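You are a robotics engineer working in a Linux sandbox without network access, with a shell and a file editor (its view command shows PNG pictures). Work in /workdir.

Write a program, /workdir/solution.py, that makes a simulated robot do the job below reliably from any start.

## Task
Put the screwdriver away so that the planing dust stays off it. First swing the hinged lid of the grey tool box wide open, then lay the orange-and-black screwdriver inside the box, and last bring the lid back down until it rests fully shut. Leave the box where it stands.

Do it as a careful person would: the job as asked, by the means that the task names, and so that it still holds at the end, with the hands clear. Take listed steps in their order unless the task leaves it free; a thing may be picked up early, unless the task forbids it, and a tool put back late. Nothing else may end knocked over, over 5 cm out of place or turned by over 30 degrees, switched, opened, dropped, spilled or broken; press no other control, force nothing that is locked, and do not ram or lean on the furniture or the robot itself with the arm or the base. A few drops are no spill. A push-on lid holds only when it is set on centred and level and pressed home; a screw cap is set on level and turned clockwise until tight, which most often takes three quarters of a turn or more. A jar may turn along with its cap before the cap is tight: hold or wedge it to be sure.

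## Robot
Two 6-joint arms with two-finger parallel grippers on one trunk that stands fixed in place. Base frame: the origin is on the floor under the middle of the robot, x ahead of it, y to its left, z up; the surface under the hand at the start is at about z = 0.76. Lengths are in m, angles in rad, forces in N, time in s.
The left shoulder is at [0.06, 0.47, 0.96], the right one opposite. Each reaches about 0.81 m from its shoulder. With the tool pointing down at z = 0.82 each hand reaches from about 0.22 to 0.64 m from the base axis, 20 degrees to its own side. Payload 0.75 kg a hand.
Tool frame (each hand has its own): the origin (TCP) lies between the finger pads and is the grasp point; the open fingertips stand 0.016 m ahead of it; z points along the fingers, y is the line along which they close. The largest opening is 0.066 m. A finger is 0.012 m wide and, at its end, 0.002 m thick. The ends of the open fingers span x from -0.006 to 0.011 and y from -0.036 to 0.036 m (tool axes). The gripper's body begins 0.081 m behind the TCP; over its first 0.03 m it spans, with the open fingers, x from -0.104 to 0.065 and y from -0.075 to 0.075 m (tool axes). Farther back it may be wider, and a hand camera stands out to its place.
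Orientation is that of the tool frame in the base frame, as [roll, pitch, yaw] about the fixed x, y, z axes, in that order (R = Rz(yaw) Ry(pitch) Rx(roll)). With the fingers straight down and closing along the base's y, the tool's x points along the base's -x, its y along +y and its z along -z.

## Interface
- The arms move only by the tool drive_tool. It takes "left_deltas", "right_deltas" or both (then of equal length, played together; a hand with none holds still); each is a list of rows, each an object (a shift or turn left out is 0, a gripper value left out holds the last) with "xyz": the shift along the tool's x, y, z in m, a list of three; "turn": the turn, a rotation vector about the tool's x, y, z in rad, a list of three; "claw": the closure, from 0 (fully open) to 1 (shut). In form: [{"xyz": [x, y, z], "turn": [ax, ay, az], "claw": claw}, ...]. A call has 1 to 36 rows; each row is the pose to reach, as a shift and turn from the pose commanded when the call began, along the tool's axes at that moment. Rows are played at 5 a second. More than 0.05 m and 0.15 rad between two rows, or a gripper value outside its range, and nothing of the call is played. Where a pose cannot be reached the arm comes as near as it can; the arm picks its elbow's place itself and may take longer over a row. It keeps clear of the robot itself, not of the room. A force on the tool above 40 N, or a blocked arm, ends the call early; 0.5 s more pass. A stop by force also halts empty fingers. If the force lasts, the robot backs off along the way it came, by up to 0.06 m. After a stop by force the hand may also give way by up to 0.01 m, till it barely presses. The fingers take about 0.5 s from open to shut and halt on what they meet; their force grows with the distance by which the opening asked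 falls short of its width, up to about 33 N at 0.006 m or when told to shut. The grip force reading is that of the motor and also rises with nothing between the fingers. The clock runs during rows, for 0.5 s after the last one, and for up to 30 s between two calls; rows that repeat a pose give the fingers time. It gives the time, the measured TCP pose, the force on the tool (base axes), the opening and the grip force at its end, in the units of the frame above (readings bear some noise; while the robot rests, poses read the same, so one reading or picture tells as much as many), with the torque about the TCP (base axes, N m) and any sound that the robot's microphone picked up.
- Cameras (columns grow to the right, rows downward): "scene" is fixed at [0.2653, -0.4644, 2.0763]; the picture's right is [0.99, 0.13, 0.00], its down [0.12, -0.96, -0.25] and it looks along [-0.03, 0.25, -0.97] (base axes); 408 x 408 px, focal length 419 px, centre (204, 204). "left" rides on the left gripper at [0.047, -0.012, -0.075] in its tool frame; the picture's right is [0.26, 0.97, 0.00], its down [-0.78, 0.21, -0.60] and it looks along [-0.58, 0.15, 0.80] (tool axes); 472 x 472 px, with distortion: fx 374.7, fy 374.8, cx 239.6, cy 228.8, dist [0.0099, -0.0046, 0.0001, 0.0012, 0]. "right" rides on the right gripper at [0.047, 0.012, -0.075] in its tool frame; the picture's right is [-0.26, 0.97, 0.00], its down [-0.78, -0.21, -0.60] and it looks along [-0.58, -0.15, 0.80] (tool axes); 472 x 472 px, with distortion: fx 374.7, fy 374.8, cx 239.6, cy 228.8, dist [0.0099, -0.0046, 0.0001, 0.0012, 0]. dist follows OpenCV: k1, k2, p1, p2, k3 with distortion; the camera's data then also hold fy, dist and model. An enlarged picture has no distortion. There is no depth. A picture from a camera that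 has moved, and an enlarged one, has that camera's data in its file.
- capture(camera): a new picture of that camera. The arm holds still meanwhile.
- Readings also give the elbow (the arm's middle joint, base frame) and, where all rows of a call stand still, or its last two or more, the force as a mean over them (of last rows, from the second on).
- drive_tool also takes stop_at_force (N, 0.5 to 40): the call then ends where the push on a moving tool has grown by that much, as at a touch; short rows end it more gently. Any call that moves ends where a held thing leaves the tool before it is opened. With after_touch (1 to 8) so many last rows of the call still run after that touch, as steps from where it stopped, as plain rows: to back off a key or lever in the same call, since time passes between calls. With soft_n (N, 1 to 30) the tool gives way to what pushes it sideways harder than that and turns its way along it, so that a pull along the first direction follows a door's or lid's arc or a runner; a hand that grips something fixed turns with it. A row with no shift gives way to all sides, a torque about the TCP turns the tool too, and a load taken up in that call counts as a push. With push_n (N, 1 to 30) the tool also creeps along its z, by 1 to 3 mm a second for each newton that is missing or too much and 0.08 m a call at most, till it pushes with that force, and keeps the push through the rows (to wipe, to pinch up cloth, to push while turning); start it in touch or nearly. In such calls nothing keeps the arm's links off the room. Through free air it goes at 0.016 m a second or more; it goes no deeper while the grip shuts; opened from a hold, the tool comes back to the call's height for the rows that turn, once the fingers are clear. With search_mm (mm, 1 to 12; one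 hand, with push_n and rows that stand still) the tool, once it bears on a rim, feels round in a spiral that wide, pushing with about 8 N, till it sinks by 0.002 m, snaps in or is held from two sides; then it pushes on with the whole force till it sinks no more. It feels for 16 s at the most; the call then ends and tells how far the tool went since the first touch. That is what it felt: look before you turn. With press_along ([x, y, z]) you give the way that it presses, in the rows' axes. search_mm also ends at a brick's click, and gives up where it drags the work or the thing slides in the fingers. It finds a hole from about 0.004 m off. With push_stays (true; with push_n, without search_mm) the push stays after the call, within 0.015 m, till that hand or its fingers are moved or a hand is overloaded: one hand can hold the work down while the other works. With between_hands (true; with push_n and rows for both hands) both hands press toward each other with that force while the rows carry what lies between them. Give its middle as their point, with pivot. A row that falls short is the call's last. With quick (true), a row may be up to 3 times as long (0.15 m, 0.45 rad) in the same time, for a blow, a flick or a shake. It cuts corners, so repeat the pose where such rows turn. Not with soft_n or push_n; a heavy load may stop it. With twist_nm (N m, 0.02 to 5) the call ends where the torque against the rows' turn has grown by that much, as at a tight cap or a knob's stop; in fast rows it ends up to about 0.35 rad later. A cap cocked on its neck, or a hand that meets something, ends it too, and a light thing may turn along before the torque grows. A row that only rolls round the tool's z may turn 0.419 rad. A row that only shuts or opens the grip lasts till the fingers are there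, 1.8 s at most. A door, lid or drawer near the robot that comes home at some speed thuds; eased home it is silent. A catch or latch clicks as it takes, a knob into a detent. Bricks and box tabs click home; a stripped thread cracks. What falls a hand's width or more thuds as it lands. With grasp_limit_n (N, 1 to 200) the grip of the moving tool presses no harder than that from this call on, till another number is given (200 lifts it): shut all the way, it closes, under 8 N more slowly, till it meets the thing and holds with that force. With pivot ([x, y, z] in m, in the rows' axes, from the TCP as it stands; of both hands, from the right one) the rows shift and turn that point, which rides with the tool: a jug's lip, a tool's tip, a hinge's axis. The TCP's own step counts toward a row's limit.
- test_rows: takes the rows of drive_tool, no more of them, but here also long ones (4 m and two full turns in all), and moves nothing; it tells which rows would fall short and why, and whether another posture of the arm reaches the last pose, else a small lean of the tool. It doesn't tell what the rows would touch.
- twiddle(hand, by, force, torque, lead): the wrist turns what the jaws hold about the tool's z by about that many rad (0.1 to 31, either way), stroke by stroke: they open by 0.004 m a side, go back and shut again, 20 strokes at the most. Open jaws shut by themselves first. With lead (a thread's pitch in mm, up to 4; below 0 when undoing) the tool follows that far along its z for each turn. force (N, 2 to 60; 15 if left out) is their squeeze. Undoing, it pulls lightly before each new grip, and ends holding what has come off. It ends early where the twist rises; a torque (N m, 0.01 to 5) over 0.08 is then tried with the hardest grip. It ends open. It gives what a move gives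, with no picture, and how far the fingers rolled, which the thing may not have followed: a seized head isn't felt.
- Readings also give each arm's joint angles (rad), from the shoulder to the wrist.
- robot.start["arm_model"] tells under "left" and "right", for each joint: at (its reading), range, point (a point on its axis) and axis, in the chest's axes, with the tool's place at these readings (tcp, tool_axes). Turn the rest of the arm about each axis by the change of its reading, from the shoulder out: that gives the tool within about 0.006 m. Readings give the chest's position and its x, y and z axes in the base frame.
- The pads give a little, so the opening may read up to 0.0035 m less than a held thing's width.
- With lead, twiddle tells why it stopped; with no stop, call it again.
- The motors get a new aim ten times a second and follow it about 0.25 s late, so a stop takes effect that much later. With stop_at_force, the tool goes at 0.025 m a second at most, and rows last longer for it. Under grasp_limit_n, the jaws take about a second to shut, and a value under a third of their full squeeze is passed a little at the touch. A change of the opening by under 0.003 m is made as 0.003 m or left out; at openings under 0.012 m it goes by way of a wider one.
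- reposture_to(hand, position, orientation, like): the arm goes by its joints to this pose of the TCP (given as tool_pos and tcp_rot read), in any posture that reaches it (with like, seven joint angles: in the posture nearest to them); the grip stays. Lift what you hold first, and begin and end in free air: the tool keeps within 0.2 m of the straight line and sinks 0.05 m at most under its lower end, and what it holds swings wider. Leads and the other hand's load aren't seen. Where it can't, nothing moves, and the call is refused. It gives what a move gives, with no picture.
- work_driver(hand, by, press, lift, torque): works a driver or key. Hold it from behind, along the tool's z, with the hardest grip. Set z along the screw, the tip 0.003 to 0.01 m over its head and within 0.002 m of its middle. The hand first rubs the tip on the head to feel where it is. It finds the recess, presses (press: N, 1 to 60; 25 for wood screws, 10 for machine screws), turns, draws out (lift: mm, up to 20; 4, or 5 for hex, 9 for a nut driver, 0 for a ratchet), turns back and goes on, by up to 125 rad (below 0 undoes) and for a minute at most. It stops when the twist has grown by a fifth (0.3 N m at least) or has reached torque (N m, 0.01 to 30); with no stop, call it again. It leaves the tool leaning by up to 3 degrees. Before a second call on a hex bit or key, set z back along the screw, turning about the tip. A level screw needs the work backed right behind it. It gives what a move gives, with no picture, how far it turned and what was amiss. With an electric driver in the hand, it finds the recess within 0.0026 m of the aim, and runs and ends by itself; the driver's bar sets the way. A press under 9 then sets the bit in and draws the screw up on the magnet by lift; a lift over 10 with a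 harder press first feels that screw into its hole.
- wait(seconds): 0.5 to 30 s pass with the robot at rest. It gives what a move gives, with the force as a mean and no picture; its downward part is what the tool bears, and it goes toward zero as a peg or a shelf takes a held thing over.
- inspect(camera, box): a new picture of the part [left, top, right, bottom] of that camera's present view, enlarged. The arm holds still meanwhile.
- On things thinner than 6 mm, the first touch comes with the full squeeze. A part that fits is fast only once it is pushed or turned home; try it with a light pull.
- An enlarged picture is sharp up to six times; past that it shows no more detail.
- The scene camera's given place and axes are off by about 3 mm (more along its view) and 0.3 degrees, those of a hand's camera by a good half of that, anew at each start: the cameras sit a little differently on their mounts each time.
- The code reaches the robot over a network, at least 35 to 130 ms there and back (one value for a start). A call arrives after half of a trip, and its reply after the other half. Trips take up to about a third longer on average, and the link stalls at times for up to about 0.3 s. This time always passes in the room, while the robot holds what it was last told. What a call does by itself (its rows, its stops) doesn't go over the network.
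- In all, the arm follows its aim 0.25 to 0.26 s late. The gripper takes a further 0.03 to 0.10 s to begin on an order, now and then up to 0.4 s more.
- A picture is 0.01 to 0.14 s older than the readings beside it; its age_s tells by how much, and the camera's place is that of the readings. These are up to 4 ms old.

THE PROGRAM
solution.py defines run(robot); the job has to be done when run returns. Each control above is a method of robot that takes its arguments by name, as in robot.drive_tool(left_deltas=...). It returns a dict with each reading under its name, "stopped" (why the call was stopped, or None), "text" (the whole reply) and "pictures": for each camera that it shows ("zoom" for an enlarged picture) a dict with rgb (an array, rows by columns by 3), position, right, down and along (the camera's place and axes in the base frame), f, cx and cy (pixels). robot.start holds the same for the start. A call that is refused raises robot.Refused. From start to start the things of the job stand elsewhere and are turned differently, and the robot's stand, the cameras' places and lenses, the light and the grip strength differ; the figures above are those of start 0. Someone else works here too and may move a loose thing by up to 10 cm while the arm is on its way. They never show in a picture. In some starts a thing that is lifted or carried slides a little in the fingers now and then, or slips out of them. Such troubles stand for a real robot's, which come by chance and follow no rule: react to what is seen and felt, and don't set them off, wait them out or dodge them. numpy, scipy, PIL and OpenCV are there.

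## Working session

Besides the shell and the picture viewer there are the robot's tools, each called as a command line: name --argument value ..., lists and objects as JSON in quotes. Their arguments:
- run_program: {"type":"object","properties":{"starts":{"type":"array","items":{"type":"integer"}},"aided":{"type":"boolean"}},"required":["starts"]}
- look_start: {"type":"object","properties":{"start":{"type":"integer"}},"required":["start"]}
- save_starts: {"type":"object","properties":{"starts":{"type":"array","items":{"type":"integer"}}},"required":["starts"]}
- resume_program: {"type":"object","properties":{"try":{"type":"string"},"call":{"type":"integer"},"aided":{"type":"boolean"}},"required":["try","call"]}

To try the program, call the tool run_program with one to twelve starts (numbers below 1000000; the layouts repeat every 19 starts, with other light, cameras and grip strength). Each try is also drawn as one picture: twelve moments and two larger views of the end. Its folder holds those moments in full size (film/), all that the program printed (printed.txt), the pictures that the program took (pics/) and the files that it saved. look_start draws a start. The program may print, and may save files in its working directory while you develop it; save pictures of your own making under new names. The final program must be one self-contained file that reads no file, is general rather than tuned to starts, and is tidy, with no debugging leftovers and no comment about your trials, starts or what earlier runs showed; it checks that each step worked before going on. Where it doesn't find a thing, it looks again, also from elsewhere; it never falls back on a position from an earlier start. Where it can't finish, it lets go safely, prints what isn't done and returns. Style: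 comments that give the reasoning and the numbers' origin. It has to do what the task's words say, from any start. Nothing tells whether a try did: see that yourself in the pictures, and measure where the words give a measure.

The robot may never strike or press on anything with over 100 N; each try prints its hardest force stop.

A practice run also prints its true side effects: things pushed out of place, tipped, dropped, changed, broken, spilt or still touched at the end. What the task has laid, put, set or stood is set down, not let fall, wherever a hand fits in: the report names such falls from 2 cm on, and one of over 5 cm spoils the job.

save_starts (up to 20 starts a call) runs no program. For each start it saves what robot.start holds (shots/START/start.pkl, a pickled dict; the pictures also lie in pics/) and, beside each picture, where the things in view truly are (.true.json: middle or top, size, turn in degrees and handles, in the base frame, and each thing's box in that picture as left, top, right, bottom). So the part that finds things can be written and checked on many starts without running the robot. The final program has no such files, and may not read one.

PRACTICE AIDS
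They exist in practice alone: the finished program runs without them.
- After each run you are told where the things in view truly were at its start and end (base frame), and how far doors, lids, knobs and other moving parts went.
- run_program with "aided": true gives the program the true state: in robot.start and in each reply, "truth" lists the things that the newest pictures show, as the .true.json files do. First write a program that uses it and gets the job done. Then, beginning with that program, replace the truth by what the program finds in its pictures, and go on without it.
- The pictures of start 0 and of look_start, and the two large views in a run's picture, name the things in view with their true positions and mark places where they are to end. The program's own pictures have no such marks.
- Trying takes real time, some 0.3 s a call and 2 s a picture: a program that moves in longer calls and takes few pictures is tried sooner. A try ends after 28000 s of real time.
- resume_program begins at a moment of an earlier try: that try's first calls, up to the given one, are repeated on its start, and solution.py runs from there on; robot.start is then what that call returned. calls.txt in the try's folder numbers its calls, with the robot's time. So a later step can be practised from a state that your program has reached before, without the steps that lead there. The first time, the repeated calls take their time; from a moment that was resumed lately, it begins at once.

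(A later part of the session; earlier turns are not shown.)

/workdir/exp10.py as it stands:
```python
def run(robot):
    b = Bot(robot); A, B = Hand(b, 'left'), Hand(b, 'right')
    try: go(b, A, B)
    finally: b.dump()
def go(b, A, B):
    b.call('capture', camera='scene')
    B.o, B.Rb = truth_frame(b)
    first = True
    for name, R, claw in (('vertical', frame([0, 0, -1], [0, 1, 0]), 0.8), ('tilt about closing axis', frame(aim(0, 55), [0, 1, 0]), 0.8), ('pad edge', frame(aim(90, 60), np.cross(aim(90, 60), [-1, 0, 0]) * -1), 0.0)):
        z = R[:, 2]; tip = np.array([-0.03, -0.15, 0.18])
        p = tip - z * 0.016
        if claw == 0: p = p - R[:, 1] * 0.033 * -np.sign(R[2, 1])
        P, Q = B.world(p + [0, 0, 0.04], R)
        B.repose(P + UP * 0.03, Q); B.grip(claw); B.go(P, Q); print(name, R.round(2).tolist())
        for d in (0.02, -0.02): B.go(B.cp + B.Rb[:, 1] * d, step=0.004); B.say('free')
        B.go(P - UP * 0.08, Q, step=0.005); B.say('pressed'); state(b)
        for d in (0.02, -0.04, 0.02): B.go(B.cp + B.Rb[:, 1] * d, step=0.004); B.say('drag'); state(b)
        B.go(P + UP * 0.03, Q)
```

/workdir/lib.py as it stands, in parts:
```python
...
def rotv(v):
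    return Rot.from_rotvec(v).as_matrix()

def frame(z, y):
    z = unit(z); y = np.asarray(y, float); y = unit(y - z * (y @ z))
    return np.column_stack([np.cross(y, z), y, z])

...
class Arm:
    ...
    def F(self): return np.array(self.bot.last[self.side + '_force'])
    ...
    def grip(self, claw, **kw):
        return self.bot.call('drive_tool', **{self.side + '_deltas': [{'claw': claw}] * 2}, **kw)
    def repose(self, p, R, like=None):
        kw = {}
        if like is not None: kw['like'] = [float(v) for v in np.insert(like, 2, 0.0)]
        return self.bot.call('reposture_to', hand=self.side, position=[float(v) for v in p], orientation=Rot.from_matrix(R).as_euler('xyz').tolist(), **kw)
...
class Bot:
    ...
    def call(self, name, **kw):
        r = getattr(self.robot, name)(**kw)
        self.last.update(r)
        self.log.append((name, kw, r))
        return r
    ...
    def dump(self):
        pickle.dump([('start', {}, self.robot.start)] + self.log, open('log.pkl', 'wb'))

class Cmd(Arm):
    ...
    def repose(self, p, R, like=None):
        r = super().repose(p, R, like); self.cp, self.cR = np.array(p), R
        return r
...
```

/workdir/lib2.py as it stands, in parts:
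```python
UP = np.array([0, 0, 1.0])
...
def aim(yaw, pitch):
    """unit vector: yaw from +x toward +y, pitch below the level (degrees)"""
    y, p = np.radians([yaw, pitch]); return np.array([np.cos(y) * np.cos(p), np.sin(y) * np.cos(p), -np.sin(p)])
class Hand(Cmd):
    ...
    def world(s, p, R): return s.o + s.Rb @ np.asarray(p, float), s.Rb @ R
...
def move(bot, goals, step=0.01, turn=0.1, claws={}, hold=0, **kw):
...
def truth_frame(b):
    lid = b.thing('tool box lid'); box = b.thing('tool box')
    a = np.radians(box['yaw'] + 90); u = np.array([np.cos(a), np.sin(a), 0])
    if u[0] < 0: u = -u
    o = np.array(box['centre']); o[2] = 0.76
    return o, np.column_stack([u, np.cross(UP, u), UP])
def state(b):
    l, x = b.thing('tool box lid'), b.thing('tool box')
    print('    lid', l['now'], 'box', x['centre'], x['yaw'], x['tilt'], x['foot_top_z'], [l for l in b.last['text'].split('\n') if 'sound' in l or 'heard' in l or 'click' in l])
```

run_program --starts '[8]' --aided true

```text
start 8: the program ran to its end; ended at 54 s after 31 calls; force stops 3, the hardest at 47 N; side effects: none; picture: runs/015_start8/film.png
truly, at the start (base frame, m): tool box lid middle [0.364, -0.022, 0.927], turned to -0.0 degrees (shut 0.0, open 105.0); cross screwdriver middle [0.313, -0.323, 0.775], turned -18.0 degrees; tool box middle [0.365, -0.022, 0.821], turned -87.0 degrees
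truly, at the end (base frame, m): tool box lid middle [0.376, -0.009, 0.927], turned to -0.0 degrees (shut 0.0, open 105.0); cross screwdriver middle [0.313, -0.323, 0.775], turned -18.0 degrees; tool box middle [0.377, -0.009, 0.822], turned -85.0 degrees
truly, parts that move: tool box lid turns from 0 (shut) to 105 (open) degrees: -0 at the start, -0 to -0 on the way, -0 at the end
0.957 ] cmd-p [0. 0. 0.] rot [0. 0. 0.] F [-1.  -4.3 -0.6] gap 0.0134 q [ 1.07  0.02  2.06 -0.79  0.8   1.52] stopped in row 16 (right hand): the force on the tool passed its limit at 42 N (the readings are from after th
    lid -0.0 box [0.372, -0.016, 0.822] -86.0 0 [0.76, 0.883] []
drag r t 29.3 p [ 0.3395 -0.1505  0.9582] cmd-p [ 0.3  2.4 -1.2] rot [-0.2 -0.2  0. ] F [ -5.2 -13.9  -2.3] gap 0.0134 q [ 1.1   0.06  2.   -0.78  0.82  1.52] 
    lid -0.0 box [0.372, -0.016, 0.822] -86.0 0 [0.76, 0.883] []
drag r t 31.9 p [ 0.3403 -0.1819  0.9573] cmd-p [ 1.5 -6.2 -0.3] rot [-0.4 -0.1 -0.6] F [ 4.7 16.2  3.4] gap 0.0115 q [ 1.04 -0.03  2.11 -0.79  0.76  1.5 ] 
    lid -0.0 box [0.372, -0.016, 0.822] -86.0 0 [0.76, 0.883] []
drag r t 33.5 p [ 0.3406 -0.171   0.9578] cmd-p [ 0.2  2.9 -0.8] rot [-0.1 -0.1 -0.3] F [ -5.8 -13.4  -2.3] gap 0.0109 q [ 1.06  0.    2.07 -0.78  0.79  1.5 ] 
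    lid -0.0 box [0.372, -0.016, 0.822] -86.0 0 [0.76, 0.883] []
pad edge [[1.0, 0.0, 0.0], [-0.0, -0.87, 0.5], [0.0, -0.5, -0.87]]
free r t 41.9 p [ 0.3382 -0.1368  1.0042] cmd-p [2.6 4.  6.2] rot [ 0.7 -0.9 -0.1] F [-11.1 -10.2  -4.1] gap 0.0656 q [ 0.69  0.07  1.76 -2.66 -1.05  0.45] 
free r t 43.5 p [ 0.3437 -0.1508  0.9954] cmd-p [-1.9 -2.  15. ] rot [ 1.3 -1.4  0.1] F [14.  12.   0.5] gap 0.0656 q [ 0.65  0.07  1.78 -2.66 -1.06  0.41] 
  !! stopped in row 15 (right hand): the force on the tool passed its limit at 45 N (the readings are from after the stop); the commanded pose is now the measured one
pressed r t 47.0 p [ 0.3472 -0.1478  0.9734] cmd-p [0. 0. 0.] rot [0. 0. 0.] F [-0.5  0.7 -1.2] gap 0.0646 q [ 0.64  0.06  1.9  -2.56 -0.88  0.28] stopped in row 15 (right hand): the force on the tool passed its limit at 45 N (the readings are from after th
    lid -0.0 box [0.377, -0.009, 0.822] -85.0 0 [0.76, 0.883] []
drag r t 48.7 p [ 0.3433 -0.1317  0.9737] cmd-p [ 2.9  3.9 -0.3] rot [ 0.5 -0.2 -0.2] F [-10.2 -10.7  -2.9] gap 0.0656 q [ 0.69  0.09  1.87 -2.58 -0.88  0.34] 
    lid -0.0 box [0.377, -0.009, 0.822] -85.0 0 [0.76, 0.883] []
drag r t 51.5 p [ 0.3482 -0.1625  0.9737] cmd-p [ 0.  -5.3 -0.3] rot [-0.1 -0.1 -0.2] F [11.6 12.7  3.7] gap 0.065 q [ 0.61  0.04  1.93 -2.54 -0.9   0.24] 
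    lid -0.0 box [0.377, -0.009, 0.822] -85.0 0 [0.76, 0.883] []
drag r t 53.1 p [ 0.3448 -0.1515  0.9739] cmd-p [ 2.4  3.7 -0.5] rot [ 0.4 -0.2 -0. ] F [-10.8 -10.2  -2.6] gap 0.0656 q [ 0.64  0.05  1.91 -2.56 -0.89  0.28] 
    lid -0.0 box [0.377, -0.009, 0.822] -85.0 0 [0.76, 0.883] []
```

```bash
cd /workdir; head -16 runs/015_start8/printed.txt | cut -c1-200; sed -i "s/B.go(P - UP \* 0.08, Q, step=0.005); B.say('pressed'); state(b)/B.go(P - UP * 0.08, Q, step=0.005, stop_at_force=12); B.say('touch'); B.go(B.cp - UP * 0.012, step=0.003); B.say('pressed'); state(b)/" exp10.py; cat lib.py visx.py lib2.py exp10.py > solution.py
```

```text
vertical [[-1.0, 0.0, 0.0], [0.0, 1.0, 0.0], [0.0, 0.0, -1.0]]
free r t 5.4 p [ 0.3403 -0.1566  0.9897] cmd-p [1.5 3.2 6.3] rot [ 0.6 -0.4  0.3] F [-11.2 -14.   -5.9] gap 0.0134 q [ 0.84  0.23  1.5  -0.    1.42  0.79] 
free r t 7.0 p [ 0.3433 -0.1718  0.9802] cmd-p [-0.4 -1.6 15.8] rot [ 1.7 -1.5  0.2] F [13.  15.2  2.8] gap 0.0134 q [ 0.81  0.22  1.54 -0.    1.41  0.76] 
  !! stopped in row 14 (right hand): the force on the tool passed its limit at 47 N (the readings are from after the stop); the commanded pose is now the measured one
pressed r t 10.3 p [ 0.3432 -0.1731  0.9569] cmd-p [0. 0. 0.] rot [0. 0. 0.] F [-3.3 -2.6 -0.8] gap 0.0134 q [0.81 0.2  1.67 0.   1.25 0.75] stopped in row 14 (right hand): the force on the tool passe
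    lid -0.0 box [0.365, -0.021, 0.822] -87.0 0 [0.76, 0.883] []
drag r t 11.9 p [ 0.341  -0.1546  0.9584] cmd-p [ 1.2  1.5 -1.5] rot [ 0.  -0.1  0.2] F [-11.8 -13.3  -4.8] gap 0.0134 q [0.84 0.23 1.61 0.   1.27 0.79] 
    lid -0.0 box [0.365, -0.021, 0.822] -87.0 0 [0.76, 0.883] []
drag r t 14.5 p [ 0.3429 -0.1854  0.957 ] cmd-p [ 1.3 -7.7 -0.1] rot [-0.5 -0.1 -0.1] F [11.1 16.7  7.9] gap 0.0112 q [0.78 0.16 1.71 0.01 1.23 0.72] 
    lid -0.0 box [0.365, -0.022, 0.822] -87.0 0 [0.76, 0.883] []
drag r t 16.1 p [ 0.3422 -0.1749  0.9589] cmd-p [ 1.   1.8 -2. ] rot [-0.2 -0.1  0.2] F [-10.6 -12.   -4.6] gap 0.0106 q [0.81 0.18 1.67 0.   1.25 0.75] 
    lid -0.0 box [0.365, -0.022, 0.822] -87.0 0 [0.76, 0.883] []
tilt about closing axis [[-0.82, 0.0, 0.57], [0.0, 1.0, 0.0], [-0.57, 0.0, -0.82]]
free r t 22.4 p [ 0.3311 -0.158   0.9871] cmd-p [1.6 4.1 6. ] rot [ 0.7 -0.8  0. ] F [ -5.2 -13.2  -3.2] gap 0.0134 q [ 1.09  0.02  1.91 -0.63  0.99  1.33] 
free r t 24.0 p [ 0.3332 -0.1719  0.9795] cmd-p [ 0.5 -1.9 13.6] rot [ 1.6 -1.2  0.1] F [ 6.  15.3  0.4] gap 0.0134 q [ 1.07  0.    1.96 -0.63  0.97  1.32] 
  !! stopped in row 16 (right hand): the force on the tool passed its limit at 42 N (the readings are from after the stop); the commanded pose is now the measured one
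```

run_program --starts '[8]' --aided true

```text
start 8: the program ran to its end; ended at 57 s after 34 calls; force stops 0; side effects: none; picture: runs/016_start8/film.png
truly, at the start (base frame, m): tool box lid middle [0.364, -0.022, 0.927], turned to -0.0 degrees (shut 0.0, open 105.0); cross screwdriver middle [0.313, -0.323, 0.775], turned -18.0 degrees; tool box middle [0.365, -0.022, 0.821], turned -87.0 degrees
truly, at the end (base frame, m): tool box lid middle [0.368, -0.033, 0.927], turned to -0.0 degrees (shut 0.0, open 105.0); cross screwdriver middle [0.313, -0.323, 0.775], turned -18.0 degrees; tool box middle [0.369, -0.033, 0.822], turned -85.0 degrees
truly, parts that move: tool box lid turns from 0 (shut) to 105 (open) degrees: -0 at the start, -0 to -0 on the way, -0 at the end
0.0128 q [ 1.07  0.02  2.03 -0.7   0.87  1.42] 
    lid -0.0 box [0.366, -0.027, 0.822] -87.0 0 [0.76, 0.883] []
drag r t 30.8 p [ 0.3368 -0.1622  0.9574] cmd-p [ -4.5   9.4 -11.6] rot [0.4 0.5 0.5] F [ -5.7 -19.    9.1] gap 0.0122 q [ 1.08  0.06  1.99 -0.7   0.89  1.43] 
    lid -0.0 box [0.368, -0.019, 0.822] -86.0 0 [0.76, 0.883] []
drag r t 33.5 p [ 0.3344 -0.1832  0.9575] cmd-p [ -0.1  -9.6 -11.7] rot [-1.3  0.7 -0.8] F [ 5.  20.4 13.5] gap 0.0144 q [ 1.05 -0.02  2.09 -0.71  0.82  1.42] 
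    lid -0.0 box [0.367, -0.031, 0.822] -86.0 0 [0.76, 0.883] []
drag r t 35.2 p [ 0.3353 -0.1802  0.9576] cmd-p [ -2.    7.4 -11.8] rot [0.2 0.5 0.2] F [ -9.  -18.2   9.3] gap 0.0125 q [ 1.06  0.    2.05 -0.71  0.86  1.42] 
    lid -0.0 box [0.368, -0.03, 0.822] -86.0 0 [0.76, 0.883] []
pad edge [[1.0, 0.0, 0.0], [-0.0, -0.87, 0.5], [0.0, -0.5, -0.87]]
free r t 43.9 p [ 0.3383 -0.1363  1.0039] cmd-p [2.5 3.5 6.5] rot [ 1.  -0.8 -0.3] F [-11.5 -11.1  -4.6] gap 0.0659 q [ 0.69  0.07  1.76 -2.66 -1.06  0.45] 
free r t 45.5 p [ 0.3428 -0.1512  0.9952] cmd-p [-1.  -1.6 15.2] rot [ 1.4 -1.4  0. ] F [13.9 11.4  1.6] gap 0.0659 q [ 0.65  0.07  1.79 -2.65 -1.06  0.41] 
  !! stopped in row 10 (right hand): the force on the tool changed by as much as was asked; the commanded pose now lies on the row's line, as far along as the tool got
touch r t 48.1 p [ 0.342  -0.1534  0.9728] cmd-p [0. 0. 0.] rot [0. 0. 0.] F [-4.  -2.9 -2.9] gap 0.0656 q [ 0.65  0.07  1.87 -2.61 -0.96  0.34] stopped in row 10 (right hand): the force on the tool changed by as much as was asked; the commanded pose now 
pressed r t 49.7 p [ 0.342  -0.1532  0.9727] cmd-p [  0.   -0.2 -11.9] rot [-0.  -0.  -0.2] F [ 2.3 -0.6 16.3] gap 0.0659 q [ 0.65  0.07  1.87 -2.61 -0.96  0.34] 
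    lid -0.0 box [0.368, -0.03, 0.822] -86.0 0 [0.76, 0.883] []
drag r t 51.3 p [ 0.3432 -0.1405  0.9726] cmd-p [ -2.2   7.1 -11.8] rot [-0.   0.4  0.2] F [ -9.6 -18.1   8.8] gap 0.0659 q [ 0.68  0.09  1.84 -2.62 -0.94  0.38] 
    lid -0.0 box [0.369, -0.018, 0.822] -86.0 0 [0.76, 0.883] []
drag r t 53.9 p [ 0.3424 -0.1624  0.973 ] cmd-p [  0.6 -11.  -12.2] rot [-1.3  0.4 -0.7] F [10.8 17.3 12.3] gap 0.0643 q [ 0.62  0.05  1.91 -2.57 -0.95  0.27] 
    lid -0.0 box [0.368, -0.034, 0.822] -85.0 0 [0.76, 0.883] []
drag r t 55.5 p [ 0.3429 -0.1592  0.9727] cmd-p [ -0.9   5.8 -11.9] rot [-0.   0.4  0.2] F [-12.3 -16.3   8.3] gap 0.0659 q [ 0.63  0.06  1.89 -2.61 -0.95  0.33] 
    lid -0.0 box [0.369, -0.033, 0.822] -85.0 0 [0.76, 0.883] []
```

```bash
cd /workdir; cut -c1-150 runs/016_start8/printed.txt | grep -v '!!'
```

```text
vertical [[-1.0, 0.0, 0.0], [0.0, 1.0, 0.0], [0.0, 0.0, -1.0]]
free r t 5.4 p [ 0.3403 -0.1566  0.9897] cmd-p [1.5 3.2 6.3] rot [ 0.6 -0.4  0.3] F [-11.2 -14.   -5.9] gap 0.0134 q [ 0.84  0.23  1.5  -0.    1.42  0
free r t 7.0 p [ 0.3433 -0.1718  0.9802] cmd-p [-0.4 -1.6 15.8] rot [ 1.7 -1.5  0.2] F [13.  15.2  2.8] gap 0.0134 q [ 0.81  0.22  1.54 -0.    1.41  0
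touch r t 9.4 p [ 0.3416 -0.1745  0.957 ] cmd-p [0. 0. 0.] rot [0. 0. 0.] F [-8.7 -7.4 -4.2] gap 0.0134 q [0.81 0.22 1.63 0.   1.31 0.76] stopped in r
pressed r t 11.0 p [ 0.3429 -0.173   0.9567] cmd-p [ -1.3  -1.5 -11.7] rot [-0.7  0.7  0. ] F [ 4.9  6.5 19.1] gap 0.0128 q [0.81 0.22 1.64 0.   1.29 
    lid -0.0 box [0.365, -0.022, 0.822] -87.0 0 [0.76, 0.883] []
drag r t 12.7 p [ 0.3448 -0.1616  0.9568] cmd-p [ -4.2   7.1 -11.8] rot [-0.4  1.   0.5] F [-11.4 -19.2   8.2] gap 0.0122 q [ 0.83  0.25  1.59 -0.01  
    lid -0.0 box [0.367, -0.017, 0.822] -87.0 0 [0.76, 0.883] []
drag r t 15.4 p [ 0.3419 -0.1814  0.9567] cmd-p [  0.7 -13.1 -11.7] rot [-2.4  1.1 -0.5] F [11.  20.6 17.3] gap 0.0147 q [0.79 0.18 1.69 0.02 1.25 0.7
    lid -0.0 box [0.364, -0.028, 0.822] -87.0 0 [0.76, 0.883] []
drag r t 17.1 p [ 0.3424 -0.1789  0.9567] cmd-p [ -0.8   4.4 -11.7] rot [-0.6  0.8  0. ] F [-12.7 -18.2   8.6] gap 0.0125 q [ 0.8   0.2   1.66 -0.    
    lid -0.0 box [0.365, -0.027, 0.822] -87.0 0 [0.76, 0.883] []
tilt about closing axis [[-0.82, 0.0, 0.57], [0.0, 1.0, 0.0], [-0.57, 0.0, -0.82]]
free r t 23.4 p [ 0.3312 -0.1578  0.9867] cmd-p [1.5 3.9 6.4] rot [ 0.7 -0.8  0. ] F [ -5.4 -14.2  -3.8] gap 0.0134 q [ 1.09  0.02  1.91 -0.63  0.99  
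free r t 25.1 p [ 0.3325 -0.1723  0.9806] cmd-p [ 1.2 -1.5 12.5] rot [ 1.6 -1.2  0.1] F [ 7.5 15.4 -0.1] gap 0.0134 q [ 1.07  0.    1.96 -0.63  0.97  
touch r t 27.6 p [ 0.3333 -0.1728  0.9578] cmd-p [0. 0. 0.] rot [0. 0. 0.] F [-1.4 -2.8 -2.9] gap 0.0138 q [ 1.07  0.02  2.03 -0.69  0.87  1.41] stopp
pressed r t 29.2 p [ 0.3338 -0.1724  0.9574] cmd-p [ -0.5  -0.4 -11.6] rot [-0.2  0.2 -0.1] F [-2.4  3.3 16.1] gap 0.0128 q [ 1.07  0.02  2.03 -0.7   
    lid -0.0 box [0.366, -0.027, 0.822] -87.0 0 [0.76, 0.883] []
drag r t 30.8 p [ 0.3368 -0.1622  0.9574] cmd-p [ -4.5   9.4 -11.6] rot [0.4 0.5 0.5] F [ -5.7 -19.    9.1] gap 0.0122 q [ 1.08  0.06  1.99 -0.7   0.8
    lid -0.0 box [0.368, -0.019, 0.822] -86.0 0 [0.76, 0.883] []
drag r t 33.5 p [ 0.3344 -0.1832  0.9575] cmd-p [ -0.1  -9.6 -11.7] rot [-1.3  0.7 -0.8] F [ 5.  20.4 13.5] gap 0.0144 q [ 1.05 -0.02  2.09 -0.71  0.8
    lid -0.0 box [0.367, -0.031, 0.822] -86.0 0 [0.76, 0.883] []
drag r t 35.2 p [ 0.3353 -0.1802  0.9576] cmd-p [ -2.    7.4 -11.8] rot [0.2 0.5 0.2] F [ -9.  -18.2   9.3] gap 0.0125 q [ 1.06  0.    2.05 -0.71  0.8
    lid -0.0 box [0.368, -0.03, 0.822] -86.0 0 [0.76, 0.883] []
pad edge [[1.0, 0.0, 0.0], [-0.0, -0.87, 0.5], [0.0, -0.5, -0.87]]
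free r t 43.9 p [ 0.3383 -0.1363  1.0039] cmd-p [2.5 3.5 6.5] rot [ 1.  -0.8 -0.3] F [-11.5 -11.1  -4.6] gap 0.0659 q [ 0.69  0.07  1.76 -2.66 -1.06  
free r t 45.5 p [ 0.3428 -0.1512  0.9952] cmd-p [-1.  -1.6 15.2] rot [ 1.4 -1.4  0. ] F [13.9 11.4  1.6] gap 0.0659 q [ 0.65  0.07  1.79 -2.65 -1.06  
touch r t 48.1 p [ 0.342  -0.1534  0.9728] cmd-p [0. 0. 0.] rot [0. 0. 0.] F [-4.  -2.9 -2.9] gap 0.0656 q [ 0.65  0.07  1.87 -2.61 -0.96  0.34] stopp
pressed r t 49.7 p [ 0.342  -0.1532  0.9727] cmd-p [  0.   -0.2 -11.9] rot [-0.  -0.  -0.2] F [ 2.3 -0.6 16.3] gap 0.0659 q [ 0.65  0.07  1.87 -2.61 -
    lid -0.0 box [0.368, -0.03, 0.822] -86.0 0 [0.76, 0.883] []
drag r t 51.3 p [ 0.3432 -0.1405  0.9726] cmd-p [ -2.2   7.1 -11.8] rot [-0.   0.4  0.2] F [ -9.6 -18.1   8.8] gap 0.0659 q [ 0.68  0.09  1.84 -2.62 -
    lid -0.0 box [0.369, -0.018, 0.822] -86.0 0 [0.76, 0.883] []
drag r t 53.9 p [ 0.3424 -0.1624  0.973 ] cmd-p [  0.6 -11.  -12.2] rot [-1.3  0.4 -0.7] F [10.8 17.3 12.3] gap 0.0643 q [ 0.62  0.05  1.91 -2.57 -0.9
    lid -0.0 box [0.368, -0.034, 0.822] -85.0 0 [0.76, 0.883] []
drag r t 55.5 p [ 0.3429 -0.1592  0.9727] cmd-p [ -0.9   5.8 -11.9] rot [-0.   0.4  0.2] F [-12.3 -16.3   8.3] gap 0.0659 q [ 0.63  0.06  1.89 -2.61 -
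    lid -0.0 box [0.369, -0.033, 0.822] -85.0 0 [0.76, 0.883] []
```

```bash
cd /workdir; cat > exp11.py <<'E'
def run(robot):
    b = Bot(robot); A, B = Hand(b, 'left'), Hand(b, 'right')
    try: go(b, A, B)
    finally: b.dump()
def go(b, A, B):
    b.call('capture', camera='scene')
    def say(t):
        A.say(t); B.say(t); state(b)
    def both(dy, dz, **kw):
        move(b, {H: (H.cp + H.Rb @ np.array([0, -s * dy, dz]), H.cR) for H, s in ((A, 1), (B, -1))}, **kw)
    for name, pitch, flip in (('cam down 35', 35, 1), ('cam up 35', 35, -1), ('cam up 12', 12, -1)):
        print(name)
        for H, s in ((A, 1), (B, -1)):
            H.o, H.Rb = truth_frame(b)
            z = aim(-90 * s, pitch); R = frame(z, flip * np.cross(UP, z))
            p = np.array([0, s * 0.235, 0.095]) - z * 0.016
            P, Q = H.world(p, R); H.repose(P + UP * 0.1, Q); H.grip(0.7); H.go(P, Q)
        both(0, -0.015, step=0.004); say('free down')
        both(0, 0.015, step=0.004); say('free up')
        for k in range(16):
            both(0.004, 0, step=0.004)
            if A.F[1] - B.F[1] > 44: break
        say('squeezed')
        both(0, -0.015, step=0.004); say('down')
        both(0, -0.015, step=0.004); say('down')
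        both(0, 0.05, step=0.004); say('up')
        both(0, -0.03, step=0.004)
        both(-0.07, 0); both(0, 0.1)
E
cat lib.py visx.py lib2.py exp11.py > solution.py
```

```text
(no output)
```

run_program --starts '[8]' --aided true

```text
start 8: the program ran to its end; ended at 115 s after 81 calls; force stops 1, the hardest at 40 N; side effects: none; picture: runs/017_start8/film.png
truly, at the start (base frame, m): tool box lid middle [0.364, -0.022, 0.927], turned to -0.0 degrees (shut 0.0, open 105.0); cross screwdriver middle [0.313, -0.323, 0.775], turned -18.0 degrees; tool box middle [0.365, -0.022, 0.821], turned -87.0 degrees
truly, at the end (base frame, m): tool box lid middle [0.373, -0.011, 0.927], turned to -0.0 degrees (shut 0.0, open 105.0); cross screwdriver middle [0.313, -0.322, 0.775], turned -10.0 degrees; tool box middle [0.374, -0.011, 0.822], turned -87.0 degrees; taped cord splice middle [0.651, -0.398, 0.767], turned 138.0 degrees
truly, parts that move: tool box lid turns from 0 (shut) to 105 (open) degrees: -0 at the start, -0 to -0 on the way, -0 at the end
5, -0.016, 0.822] -87.0 0 [0.76, 0.883] []
cam up 12
free down l t 87.5 p [0.3485 0.2356 0.845 ] cmd-p [ 3.4 -1.3 -1.7] rot [-0.5 -1.2 -0.5] F [-13.    5.2  22.6] gap 0.0195 q [0.14 0.57 2.34 1.71 1.31 0.26] 
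free down r t 87.5 p [ 0.3742 -0.2661  0.8456] cmd-p [ 3.9 -0.2 -2.3] rot [ 0.1 -1.1  0. ] F [-12.6  -1.1  18.3] gap 0.0195 q [0.03 0.62 2.17 1.47 1.39 0.37] 
    lid -0.0 box [0.365, -0.016, 0.822] -87.0 0 [0.76, 0.883] []
free up l t 88.9 p [0.3486 0.2355 0.8472] cmd-p [ 3.3 -1.2 11.1] rot [-0.4 -1.8 -0.3] F [  5.2  -0.2 -11.7] gap 0.0195 q [0.14 0.56 2.34 1.71 1.31 0.27] 
free up r t 88.9 p [ 0.3743 -0.2662  0.846 ] cmd-p [ 3.8 -0.1 12.3] rot [ 0.1 -1.9  0. ] F [  5.4   1.5 -10.4] gap 0.0195 q [0.03 0.62 2.17 1.47 1.39 0.39] 
    lid -0.0 box [0.365, -0.016, 0.822] -87.0 0 [0.76, 0.883] []
squeezed l t 101.9 p [0.3568 0.1967 0.8501] cmd-p [ -2.2 -14.3   8.2] rot [-0.6 -1.5 -1.7] F [-14.8  28.9   7.2] gap 0.0195 q [0.27 0.56 2.3  1.85 1.26 0.3 ] 
squeezed r t 101.9 p [ 0.3795 -0.2308  0.8465] cmd-p [-4.1 16.4 11.8] rot [ 0.5 -1.9  2.2] F [ -4.7 -25.9  -1.8] gap 0.0189 q [0.14 0.61 2.17 1.6  1.33 0.4 ] 
    lid -0.0 box [0.372, -0.011, 0.822] -87.0 0 [0.76, 0.883] []
down l t 103.3 p [0.3591 0.1963 0.8496] cmd-p [0. 0. 0.] rot [0. 0. 0.] F [ 1.3  1.3 -1.5] gap 0.0195 q [0.27 0.58 2.29 1.86 1.28 0.28] stopped in row 4 (left hand): the force on the tool passed its limit at 40 N (the readings are from after the 
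down r t 103.3 p [ 0.381  -0.2315  0.8463] cmd-p [0. 0. 0.] rot [0. 0. 0.] F [ 2.5 -2.3 -1.8] gap 0.0192 q [0.13 0.62 2.17 1.61 1.33 0.38] stopped in row 4 (left hand): the force on the tool passed its limit at 40 N (the readings are from after the 
    lid -0.0 box [0.374, -0.011, 0.822] -87.0 0 [0.76, 0.883] []
down l t 104.7 p [0.3607 0.1976 0.8468] cmd-p [ -1.6  -1.3 -12.2] rot [ 0.2 -0.2 -0.4] F [-16.7  11.   31.9] gap 0.0195 q [0.27 0.59 2.29 1.86 1.28 0.28] 
down r t 104.7 p [ 0.3822 -0.2319  0.8456] cmd-p [ -1.2   0.4 -14.3] rot [-0.3  0.   0.2] F [-18.   -6.2  31. ] gap 0.0195 q [0.13 0.62 2.16 1.61 1.34 0.37] 
    lid -0.0 box [0.374, -0.011, 0.822] -87.0 0 [0.76, 0.883] []
up l t 107.9 p [0.3595 0.1977 0.877 ] cmd-p [-0.4 -1.4  7.6] rot [-0.5 -0.8 -0.1] F [ 10.4  -1.2 -13.9] gap 0.0195 q [0.27 0.47 2.31 1.82 1.25 0.39] 
up r t 107.9 p [ 0.3818 -0.2324  0.8721] cmd-p [-0.8  0.9  9.2] rot [ 0.4 -1.4  0.4] F [ 13.   -0.7 -14. ] gap 0.0195 q [0.13 0.53 2.18 1.58 1.32 0.48] 
    lid -0.0 box [0.374, -0.011, 0.822] -87.0 0 [0.76, 0.883] []
```

```bash
cd /workdir; sed -e 's/ gap .*//' runs/017_start8/printed.txt | cut -c1-150
```

```text
cam down 35
free down l t 12.3 p [0.3522 0.226  0.8492] cmd-p [-0.2 -0.2 -0. ] rot [-0.3 -0.4  0.1] F [1.1 2.4 5.5]
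free down r t 12.3 p [ 0.3777 -0.2699  0.8493] cmd-p [ 0.3  0.1 -0.1] rot [ 0.  -0.1 -0.4] F [ 4.5 -0.5  5.4]
    lid -0.0 box [0.365, -0.022, 0.821] -87.0 0 [0.76, 0.883] []
free up l t 13.7 p [0.3493 0.2271 0.8515] cmd-p [ 2.7 -1.3 12.7] rot [-0.8 -1.7  0.1] F [  7.5  -2.5 -10.3]
free up r t 13.7 p [ 0.3746 -0.2707  0.8512] cmd-p [ 3.4  0.9 13. ] rot [ 0.5 -1.9 -0.1] F [  7.5   2.7 -10.7]
    lid -0.0 box [0.365, -0.022, 0.821] -87.0 0 [0.76, 0.883] []
squeezed l t 26.8 p [0.3565 0.1886 0.8542] cmd-p [ -1.8 -14.8  10. ] rot [-1.6 -0.5 -0.9] F [-12.1  24.6   4.5]
squeezed r t 26.8 p [ 0.3766 -0.2353  0.851 ] cmd-p [-1.3 17.5 13.2] rot [ 1.6 -1.7  1.5] F [ -8.1 -22.4  -0.1]
    lid -0.0 box [0.365, -0.019, 0.822] -87.0 0 [0.76, 0.883] []
down l t 28.1 p [0.3577 0.1877 0.841 ] cmd-p [ -3.  -13.9   8.2] rot [-1.6 -0.5 -1.1] F [-6.7 21.1  5.3]
down r t 28.1 p [ 0.3788 -0.235   0.8416] cmd-p [-3.5 17.2  7.6] rot [ 1.5 -1.1  1.7] F [ -6.3 -22.5   6.7]
    lid -0.0 box [0.365, -0.019, 0.822] -87.0 0 [0.76, 0.883] []
down l t 29.5 p [0.3573 0.187  0.8265] cmd-p [ -2.6 -13.2   7.7] rot [-1.6 -0.5 -1.1] F [-6.4 18.3  5.7]
down r t 29.5 p [ 0.3792 -0.2344  0.827 ] cmd-p [-3.9 16.6  7.2] rot [ 1.3 -1.1  1.9] F [ -6.7 -22.3   5.4]
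    lid -0.0 box [0.365, -0.019, 0.822] -87.0 0 [0.76, 0.883] []
up l t 32.7 p [0.3532 0.1894 0.8597] cmd-p [  1.5 -15.6  24.5] rot [-2.7 -2.2 -0.9] F [ -3.9  17.6 -13. ]
up r t 32.7 p [ 0.376  -0.2352  0.8608] cmd-p [-0.7 17.4 23.4] rot [ 2.3 -2.8  2. ] F [ -2.6 -19.7 -12.1]
    lid -0.0 box [0.365, -0.019, 0.822] -87.0 0 [0.76, 0.883] []
cam up 35
free down l t 52.2 p [0.3513 0.2289 0.8486] cmd-p [ 0.7 -0.1  0.6] rot [ 0.1 -0.2  0.3] F [-0.9  0.2  6.4]
free down r t 52.2 p [ 0.3779 -0.2674  0.8489] cmd-p [0.1 0.6 0.3] rot [ 0.2 -0.  -0.4] F [ 3.2 -0.7  5.3]
    lid -0.0 box [0.365, -0.019, 0.822] -87.0 0 [0.76, 0.883] []
free up l t 53.6 p [0.3482 0.2301 0.8522] cmd-p [ 3.8 -1.3 12. ] rot [-0.5 -1.7  0. ] F [  5.   -1.7 -10. ]
free up r t 53.6 p [ 0.3756 -0.2679  0.8513] cmd-p [ 2.4  1.1 12.9] rot [ 0.6 -1.7 -0. ] F [ 10.3   3.  -10.2]
    lid -0.0 box [0.365, -0.019, 0.822] -87.0 0 [0.76, 0.883] []
squeezed l t 65.6 p [0.356  0.1957 0.8548] cmd-p [ -1.5 -14.9   9.4] rot [-1.3 -0.4 -1. ] F [-11.3  23.8   4.1]
squeezed r t 65.6 p [ 0.3767 -0.2365  0.8509] cmd-p [-1.2 17.7 13.3] rot [ 1.7 -1.7  1.7] F [ -7.4 -22.9  -0.4]
    lid -0.0 box [0.365, -0.016, 0.822] -87.0 0 [0.76, 0.883] []
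down l t 67.0 p [0.3562 0.1949 0.8405] cmd-p [ -1.7 -14.1   8.7] rot [-1.4 -0.7 -1.2] F [-9.7 22.2  5.5]
down r t 67.0 p [ 0.3788 -0.236   0.8417] cmd-p [-3.3 17.2  7.5] rot [ 1.6 -1.   1.9] F [ -5.9 -23.5   5.3]
    lid -0.0 box [0.365, -0.016, 0.822] -87.0 0 [0.76, 0.883] []
down l t 68.4 p [0.3558 0.1939 0.8253] cmd-p [ -1.3 -13.1   8.9] rot [-1.4 -0.6 -1.2] F [-9.3 18.8  5.4]
down r t 68.4 p [ 0.379  -0.2352  0.8271] cmd-p [-3.5 16.4  7.1] rot [ 1.5 -1.1  2.1] F [ -7.5 -23.    6.4]
    lid -0.0 box [0.365, -0.016, 0.822] -87.0 0 [0.76, 0.883] []
up l t 71.6 p [0.3528 0.1963 0.8599] cmd-p [  1.7 -15.5  24.3] rot [-2.4 -2.1 -1. ] F [ -4.4  19.2 -12.3]
up r t 71.6 p [ 0.3758 -0.2364  0.8606] cmd-p [-0.3 17.6 23.6] rot [ 2.4 -2.8  2.1] F [ -1.4 -19.6 -11.7]
    lid -0.0 box [0.365, -0.016, 0.822] -87.0 0 [0.76, 0.883] []
cam up 12
free down l t 87.5 p [0.3485 0.2356 0.845 ] cmd-p [ 3.4 -1.3 -1.7] rot [-0.5 -1.2 -0.5] F [-13.    5.2  22.6]
free down r t 87.5 p [ 0.3742 -0.2661  0.8456] cmd-p [ 3.9 -0.2 -2.3] rot [ 0.1 -1.1  0. ] F [-12.6  -1.1  18.3]
    lid -0.0 box [0.365, -0.016, 0.822] -87.0 0 [0.76, 0.883] []
free up l t 88.9 p [0.3486 0.2355 0.8472] cmd-p [ 3.3 -1.2 11.1] rot [-0.4 -1.8 -0.3] F [  5.2  -0.2 -11.7]
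free up r t 88.9 p [ 0.3743 -0.2662  0.846 ] cmd-p [ 3.8 -0.1 12.3] rot [ 0.1 -1.9  0. ] F [  5.4   1.5 -10.4]
    lid -0.0 box [0.365, -0.016, 0.822] -87.0 0 [0.76, 0.883] []
squeezed l t 101.9 p [0.3568 0.1967 0.8501] cmd-p [ -2.2 -14.3   8.2] rot [-0.6 -1.5 -1.7] F [-14.8  28.9   7.2]
squeezed r t 101.9 p [ 0.3795 -0.2308  0.8465] cmd-p [-4.1 16.4 11.8] rot [ 0.5 -1.9  2.2] F [ -4.7 -25.9  -1.8]
    lid -0.0 box [0.372, -0.011, 0.822] -87.0 0 [0.76, 0.883] []
down l t 103.3 p [0.3591 0.1963 0.8496] cmd-p [0. 0. 0.] rot [0. 0. 0.] F [ 1.3  1.3 -1.5]
down r t 103.3 p [ 0.381  -0.2315  0.8463] cmd-p [0. 0. 0.] rot [0. 0. 0.] F [ 2.5 -2.3 -1.8]
    lid -0.0 box [0.374, -0.011, 0.822] -87.0 0 [0.76, 0.883] []
down l t 104.7 p [0.3607 0.1976 0.8468] cmd-p [ -1.6  -1.3 -12.2] rot [ 0.2 -0.2 -0.4] F [-16.7  11.   31.9]
down r t 104.7 p [ 0.3822 -0.2319  0.8456] cmd-p [ -1.2   0.4 -14.3] rot [-0.3  0.   0.2] F [-18.   -6.2  31. ]
    lid -0.0 box [0.374, -0.011, 0.822] -87.0 0 [0.76, 0.883] []
up l t 107.9 p [0.3595 0.1977 0.877 ] cmd-p [-0.4 -1.4  7.6] rot [-0.5 -0.8 -0.1] F [ 10.4  -1.2 -13.9]
up r t 107.9 p [ 0.3818 -0.2324  0.8721] cmd-p [-0.8  0.9  9.2] rot [ 0.4 -1.4  0.4] F [ 13.   -0.7 -14. ]
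    lid -0.0 box [0.374, -0.011, 0.822] -87.0 0 [0.76, 0.883] []
```

```bash
cd /workdir
cat > exp11.py <<'E'
def run(robot):
    b = Bot(robot); A, B = Hand(b, 'left'), Hand(b, 'right')
    try: go(b, A, B)
    finally: b.dump()
def go(b, A, B):
    b.call('capture', camera='scene')
    def say(t):
        A.say(t); B.say(t); state(b)
    def both(dy, dz, dx=0, **kw):
        move(b, {H: (H.cp + H.Rb @ np.array([dx, -s * dy, dz]), H.cR) for H, s in ((A, 1), (B, -1))}, **kw)
    for name, pitch, roll, zz in (('lid cam down 20', 20, 0, 0.155), ('body closing vertical', 25, 90, 0.10), ('body cam down 20', 20, 0, 0.115)):
        print(name)
        for H, s in ((A, 1), (B, -1)):
            H.o, H.Rb = truth_frame(b)
            z = aim(-90 * s, pitch); R = frame(z, np.cross(UP, z)) @ rotv([0, 0, s * np.radians(roll)])
            p = np.array([0, s * 0.235, zz]) - z * 0.016
            P, Q = H.world(p, R); H.repose(P + UP * 0.1, Q); H.grip(1.0); H.go(P, Q)
        both(0, 0.015, step=0.004); say('free up')
        both(0, -0.015, step=0.004); say('free down')
        for k in range(16):
            both(0.004, 0, step=0.004)
            if A.F[1] - B.F[1] > 40: break
        say('squeezed')
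        both(0, -0.012, step=0.004); say('down')
        both(0, 0.04, step=0.004); say('up')
        both(0, -0.03, step=0.004)
        both(0, 0, 0.02, step=0.004); say('fwd')
        both(0, 0, -0.02, step=0.004); say('back')
        both(-0.07, 0); both(0, 0.1)
E
cat lib.py visx.py lib2.py exp11.py > solution.py
```

```text
(no output)
```

run_program --starts '[8]' --aided true

```text
start 8: the program ran to its end; ended at 130 s after 85 calls; force stops 0; side effects: none; picture: runs/018_start8/film.png
truly, at the start (base frame, m): tool box lid middle [0.364, -0.022, 0.927], turned to -0.0 degrees (shut 0.0, open 105.0); cross screwdriver middle [0.313, -0.323, 0.775], turned -18.0 degrees; tool box middle [0.365, -0.022, 0.821], turned -87.0 degrees
truly, at the end (base frame, m): tool box lid middle [0.371, -0.005, 0.927], turned to -0.0 degrees (shut 0.0, open 105.0); cross screwdriver middle [0.313, -0.323, 0.775], turned -18.0 degrees; tool box middle [0.372, -0.005, 0.822], turned -90.0 degrees; taped cord splice middle [0.651, -0.398, 0.767], turned 138.0 degrees
truly, parts that move: tool box lid turns from 0 (shut) to 105 (open) degrees: -0 at the start, -0 to 0.1 on the way, -0 at the end
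up r t 100.8 p [ 0.3747 -0.2625  0.8818] cmd-p [ 2.4  0.8 13.7] rot [ 0.5 -1.7  0.2] F [  8.6   0.6 -10.4] gap 0.0 q [ 0.06  0.42  2.2   1.39  1.26 -2.55] 
    lid -0.0 box [0.364, -0.012, 0.822] -87.0 0 [0.76, 0.883] []
free down l t 102.2 p [0.35   0.2379 0.8795] cmd-p [ 0.9 -0.2  1. ] rot [-0.3 -0.3  0.3] F [-1.2  0.7  7.1] gap 0.0 q [ 0.16  0.35  2.36  1.6   1.16 -2.68] 
free down r t 102.2 p [ 0.3752 -0.2621  0.879 ] cmd-p [1.9 0.4 1.5] rot [ 0.2 -0.4 -0.2] F [-2.1 -1.1  4.4] gap 0.0 q [ 0.06  0.43  2.2   1.4   1.26 -2.59] 
    lid -0.0 box [0.364, -0.012, 0.822] -87.0 0 [0.76, 0.883] []
squeezed l t 115.2 p [0.3584 0.1996 0.8734] cmd-p [ -4.8 -13.8   7.1] rot [-1. -1. -2.] F [-12.3  26.4   5.2] gap 0.0 q [ 0.29  0.38  2.32  1.74  1.08 -2.66] 
squeezed r t 115.2 p [ 0.3787 -0.226   0.8732] cmd-p [-4.3 16.2  7.3] rot [ 1.2 -0.7  1.8] F [-10.9 -25.4   5.3] gap 0.0 q [ 0.18  0.44  2.19  1.51  1.18 -2.57] 
    lid -0.0 box [0.364, -0.007, 0.822] -87.0 0 [0.76, 0.883] []
down l t 116.6 p [0.3571 0.1989 0.8607] cmd-p [ -3.5 -13.1   7.8] rot [-1.4 -1.2 -2. ] F [-11.2  21.1   6. ] gap 0.0 q [ 0.3   0.42  2.32  1.76  1.08 -2.69] 
down r t 116.6 p [ 0.3782 -0.2257  0.8622] cmd-p [-3.8 15.9  6.3] rot [ 1.2 -0.9  1.8] F [-10.  -24.7   5.7] gap 0.0 q [ 0.18  0.47  2.19  1.52  1.18 -2.61] 
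    lid -0.0 box [0.364, -0.007, 0.822] -87.0 0 [0.76, 0.883] []
up l t 119.4 p [0.3556 0.2003 0.8817] cmd-p [ -2.  -14.5  26.8] rot [-2.4 -3.3 -1.7] F [  3.8  18.4 -21.4] gap 0.0 q [ 0.29  0.34  2.31  1.69  1.06 -2.55] 
up r t 119.4 p [ 0.3775 -0.225   0.8863] cmd-p [-3.1 15.2 22.2] rot [ 1.9 -2.6  2. ] F [  3.6 -18.6 -15.4] gap 0.0 q [ 0.18  0.39  2.19  1.48  1.18 -2.48] 
    lid 0.1 box [0.367, -0.006, 0.822] -88.0 0 [0.76, 0.883] []
fwd l t 123.4 p [0.3786 0.2002 0.8712] cmd-p [ -5.  -13.4   7.3] rot [-1.2 -1.  -2.2] F [-12.6  20.4   4.4] gap 0.0 q [ 0.27  0.42  2.24  1.71  1.08 -2.61] 
fwd r t 123.4 p [ 0.3976 -0.2245  0.8695] cmd-p [-3.3 15.8  9. ] rot [ 1.6 -0.8  1.8] F [-14.3 -23.1   4.5] gap 0.0 q [ 0.17  0.48  2.12  1.49  1.18 -2.53] 
    lid -0.0 box [0.372, -0.005, 0.822] -90.0 0 [0.76, 0.883] []
back l t 125.2 p [0.3637 0.1997 0.8637] cmd-p [-10.1 -13.9  14.8] rot [-1.3 -1.9 -2.5] F [12.5 18.2 -9.5] gap 0.0 q [ 0.29  0.42  2.3   1.75  1.08 -2.66] 
back r t 125.2 p [ 0.3793 -0.2239  0.8609] cmd-p [-4.9 14.1 17.6] rot [ 1.6 -2.1  1.5] F [ 12.8 -17.1 -11.9] gap 0.0 q [ 0.18  0.48  2.17  1.51  1.18 -2.57] 
    lid -0.0 box [0.372, -0.005, 0.822] -90.0 0 [0.76, 0.883] []
```

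```bash
cd /workdir; sed -e 's/ gap .*//' runs/018_start8/printed.txt | cut -c1-150 | head -44
```

```text
lid cam down 20
free up l t 12.7 p [0.3486 0.2284 0.9229] cmd-p [ 3.3 -0.7 12.6] rot [-0.6 -2.  -0.1] F [ 2.4  1.  -9.5]
free up r t 12.7 p [ 0.3759 -0.272   0.922 ] cmd-p [ 2.2  0.3 13.5] rot [ 0.3 -1.8  0.3] F [ 5.4  1.2 -9.5]
    lid -0.0 box [0.365, -0.022, 0.821] -87.0 0 [0.76, 0.883] []
free down l t 14.1 p [0.3507 0.228  0.9193] cmd-p [ 1.2 -0.3  1.2] rot [-0.4 -0.2  0.3] F [-1.2 -1.3  4.7]
free down r t 14.1 p [ 0.376  -0.2718  0.9191] cmd-p [2.1 0.1 1.4] rot [ 0.1 -0.3 -0.3] F [-1.9  0.   6.1]
    lid -0.0 box [0.365, -0.022, 0.821] -87.0 0 [0.76, 0.883] []
squeezed l t 27.1 p [0.3579 0.1864 0.9155] cmd-p [ -3.3 -10.6   5. ] rot [-0.9 -0.6 -1.4] F [-12.3  23.3   6. ]
squeezed r t 27.1 p [ 0.3794 -0.2332  0.9157] cmd-p [-4.  13.4  4.8] rot [ 0.7 -0.3  1.6] F [ -9.8 -23.4   6.5]
    lid -0.0 box [0.365, -0.017, 0.822] -87.0 0 [0.76, 0.883] []
down l t 28.5 p [0.3614 0.1877 0.9042] cmd-p [ -6.8 -11.9   4.3] rot [-1.  -0.8 -2. ] F [-9.4 23.7  7.1]
down r t 28.5 p [ 0.3809 -0.2344  0.9051] cmd-p [-5.5 14.6  3.4] rot [ 0.9 -0.3  1.6] F [ -6.6 -24.4   6.9]
    lid -0.0 box [0.365, -0.017, 0.822] -87.0 0 [0.76, 0.883] []
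up l t 31.4 p [0.3567 0.1851 0.9302] cmd-p [-2.1 -9.3 18.3] rot [-1.4 -2.4 -1.3] F [ -2.5  13.9 -10. ]
up r t 31.4 p [ 0.3792 -0.2313  0.9317] cmd-p [-3.8 11.5 16.8] rot [ 1.1 -2.2  1.9] F [ -1.2 -15.2  -8.8]
    lid -0.0 box [0.365, -0.017, 0.822] -87.0 0 [0.76, 0.883] []
fwd l t 35.4 p [0.3787 0.1874 0.9126] cmd-p [ -4.1 -10.6   5.9] rot [-1.1 -0.6 -1.8] F [-15.3  18.8   5.8]
fwd r t 35.4 p [ 0.4002 -0.2326  0.9128] cmd-p [-4.9 13.9  5.7] rot [ 0.8 -0.3  2. ] F [-12.4 -19.2   5.5]
    lid -0.0 box [0.365, -0.017, 0.822] -87.0 0 [0.76, 0.883] []
back l t 37.2 p [0.3648 0.1877 0.9053] cmd-p [-10.2 -11.9  13.2] rot [-1.1 -1.7 -2.2] F [13.3 16.8 -6.8]
back r t 37.2 p [ 0.3838 -0.2341  0.9058] cmd-p [-8.4 14.3 12.7] rot [ 0.9 -1.5  1.9] F [ 14.9 -19.7  -5.7]
    lid -0.0 box [0.365, -0.017, 0.822] -87.0 0 [0.76, 0.883] []
body closing vertical
free up l t 56.8 p [0.3483 0.2329 0.8704] cmd-p [ 3.6 -0.7 11.4] rot [-0.4 -1.6  0.2] F [ 5.9 -1.4 -9.8]
free up r t 56.8 p [ 0.3772 -0.2673  0.8693] cmd-p [ 0.9  1.1 12.5] rot [ 0.5 -1.4  0.1] F [ 13.1   1.  -11.3]
    lid -0.0 box [0.365, -0.017, 0.822] -87.0 0 [0.76, 0.883] []
free down l t 58.2 p [0.3506 0.2326 0.8662] cmd-p [ 1.3 -0.4  0.6] rot [-0.2 -0.1  0.2] F [-0.8  0.2  5.5]
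free down r t 58.2 p [ 0.378  -0.2671  0.8658] cmd-p [0.1 0.9 1. ] rot [ 0.2  0.  -0.2] F [ 3.7 -1.3  6. ]
    lid -0.0 box [0.365, -0.017, 0.822] -87.0 0 [0.76, 0.883] []
squeezed l t 71.2 p [0.3566 0.1933 0.8598] cmd-p [ -1.9 -13.1   7. ] rot [-1.  -0.8 -1.4] F [-11.4  21.4   5.4]
squeezed r t 71.2 p [ 0.3786 -0.2301  0.86  ] cmd-p [-3.3 15.9  6.8] rot [ 1.2 -0.8  1.7] F [-10.4 -23.7   5.7]
    lid -0.0 box [0.364, -0.013, 0.822] -87.0 0 [0.76, 0.883] []
down l t 72.6 p [0.3569 0.1926 0.8471] cmd-p [ -2.2 -12.4   7.7] rot [-1.3 -1.  -1.6] F [-11.9  18.7   6.3]
down r t 72.6 p [ 0.3782 -0.2296  0.8485] cmd-p [-2.9 15.4  6.3] rot [ 1.1 -1.   1.7] F [ -9.9 -21.8   5.9]
    lid -0.0 box [0.364, -0.013, 0.822] -87.0 0 [0.76, 0.883] []
up l t 75.4 p [0.357  0.1943 0.8736] cmd-p [ -2.3 -14.1  21.2] rot [-2.  -2.3 -1.7] F [  0.9  19.1 -11.6]
up r t 75.4 p [ 0.378  -0.2305  0.8729] cmd-p [-2.7 16.3 21.9] rot [ 2.1 -2.6  2. ] F [  0.6 -19.2 -11.8]
    lid -0.0 box [0.364, -0.013, 0.822] -87.0 0 [0.76, 0.883] []
fwd l t 79.5 p [0.3764 0.1942 0.8552] cmd-p [ -1.8 -12.9   9.6] rot [-1.4 -0.7 -1.5] F [-14.8  18.    4.7]
fwd r t 79.5 p [ 0.3993 -0.2286  0.8566] cmd-p [-4.  15.4  8.2] rot [ 1.5 -0.8  2. ] F [-12.7 -20.2   4.6]
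    lid -0.0 box [0.364, -0.012, 0.822] -87.0 0 [0.76, 0.883] []
back l t 81.2 p [0.3602 0.193  0.8479] cmd-p [ -5.5 -12.8  16.9] rot [-1.6 -1.9 -1.7] F [ 12.3  14.3 -10. ]
back r t 81.2 p [ 0.3806 -0.2291  0.848 ] cmd-p [-5.3 14.9 16.8] rot [ 1.4 -2.1  1.7] F [ 14.7 -18.  -11.5]
    lid -0.0 box [0.364, -0.012, 0.822] -87.0 0 [0.76, 0.883] []
```

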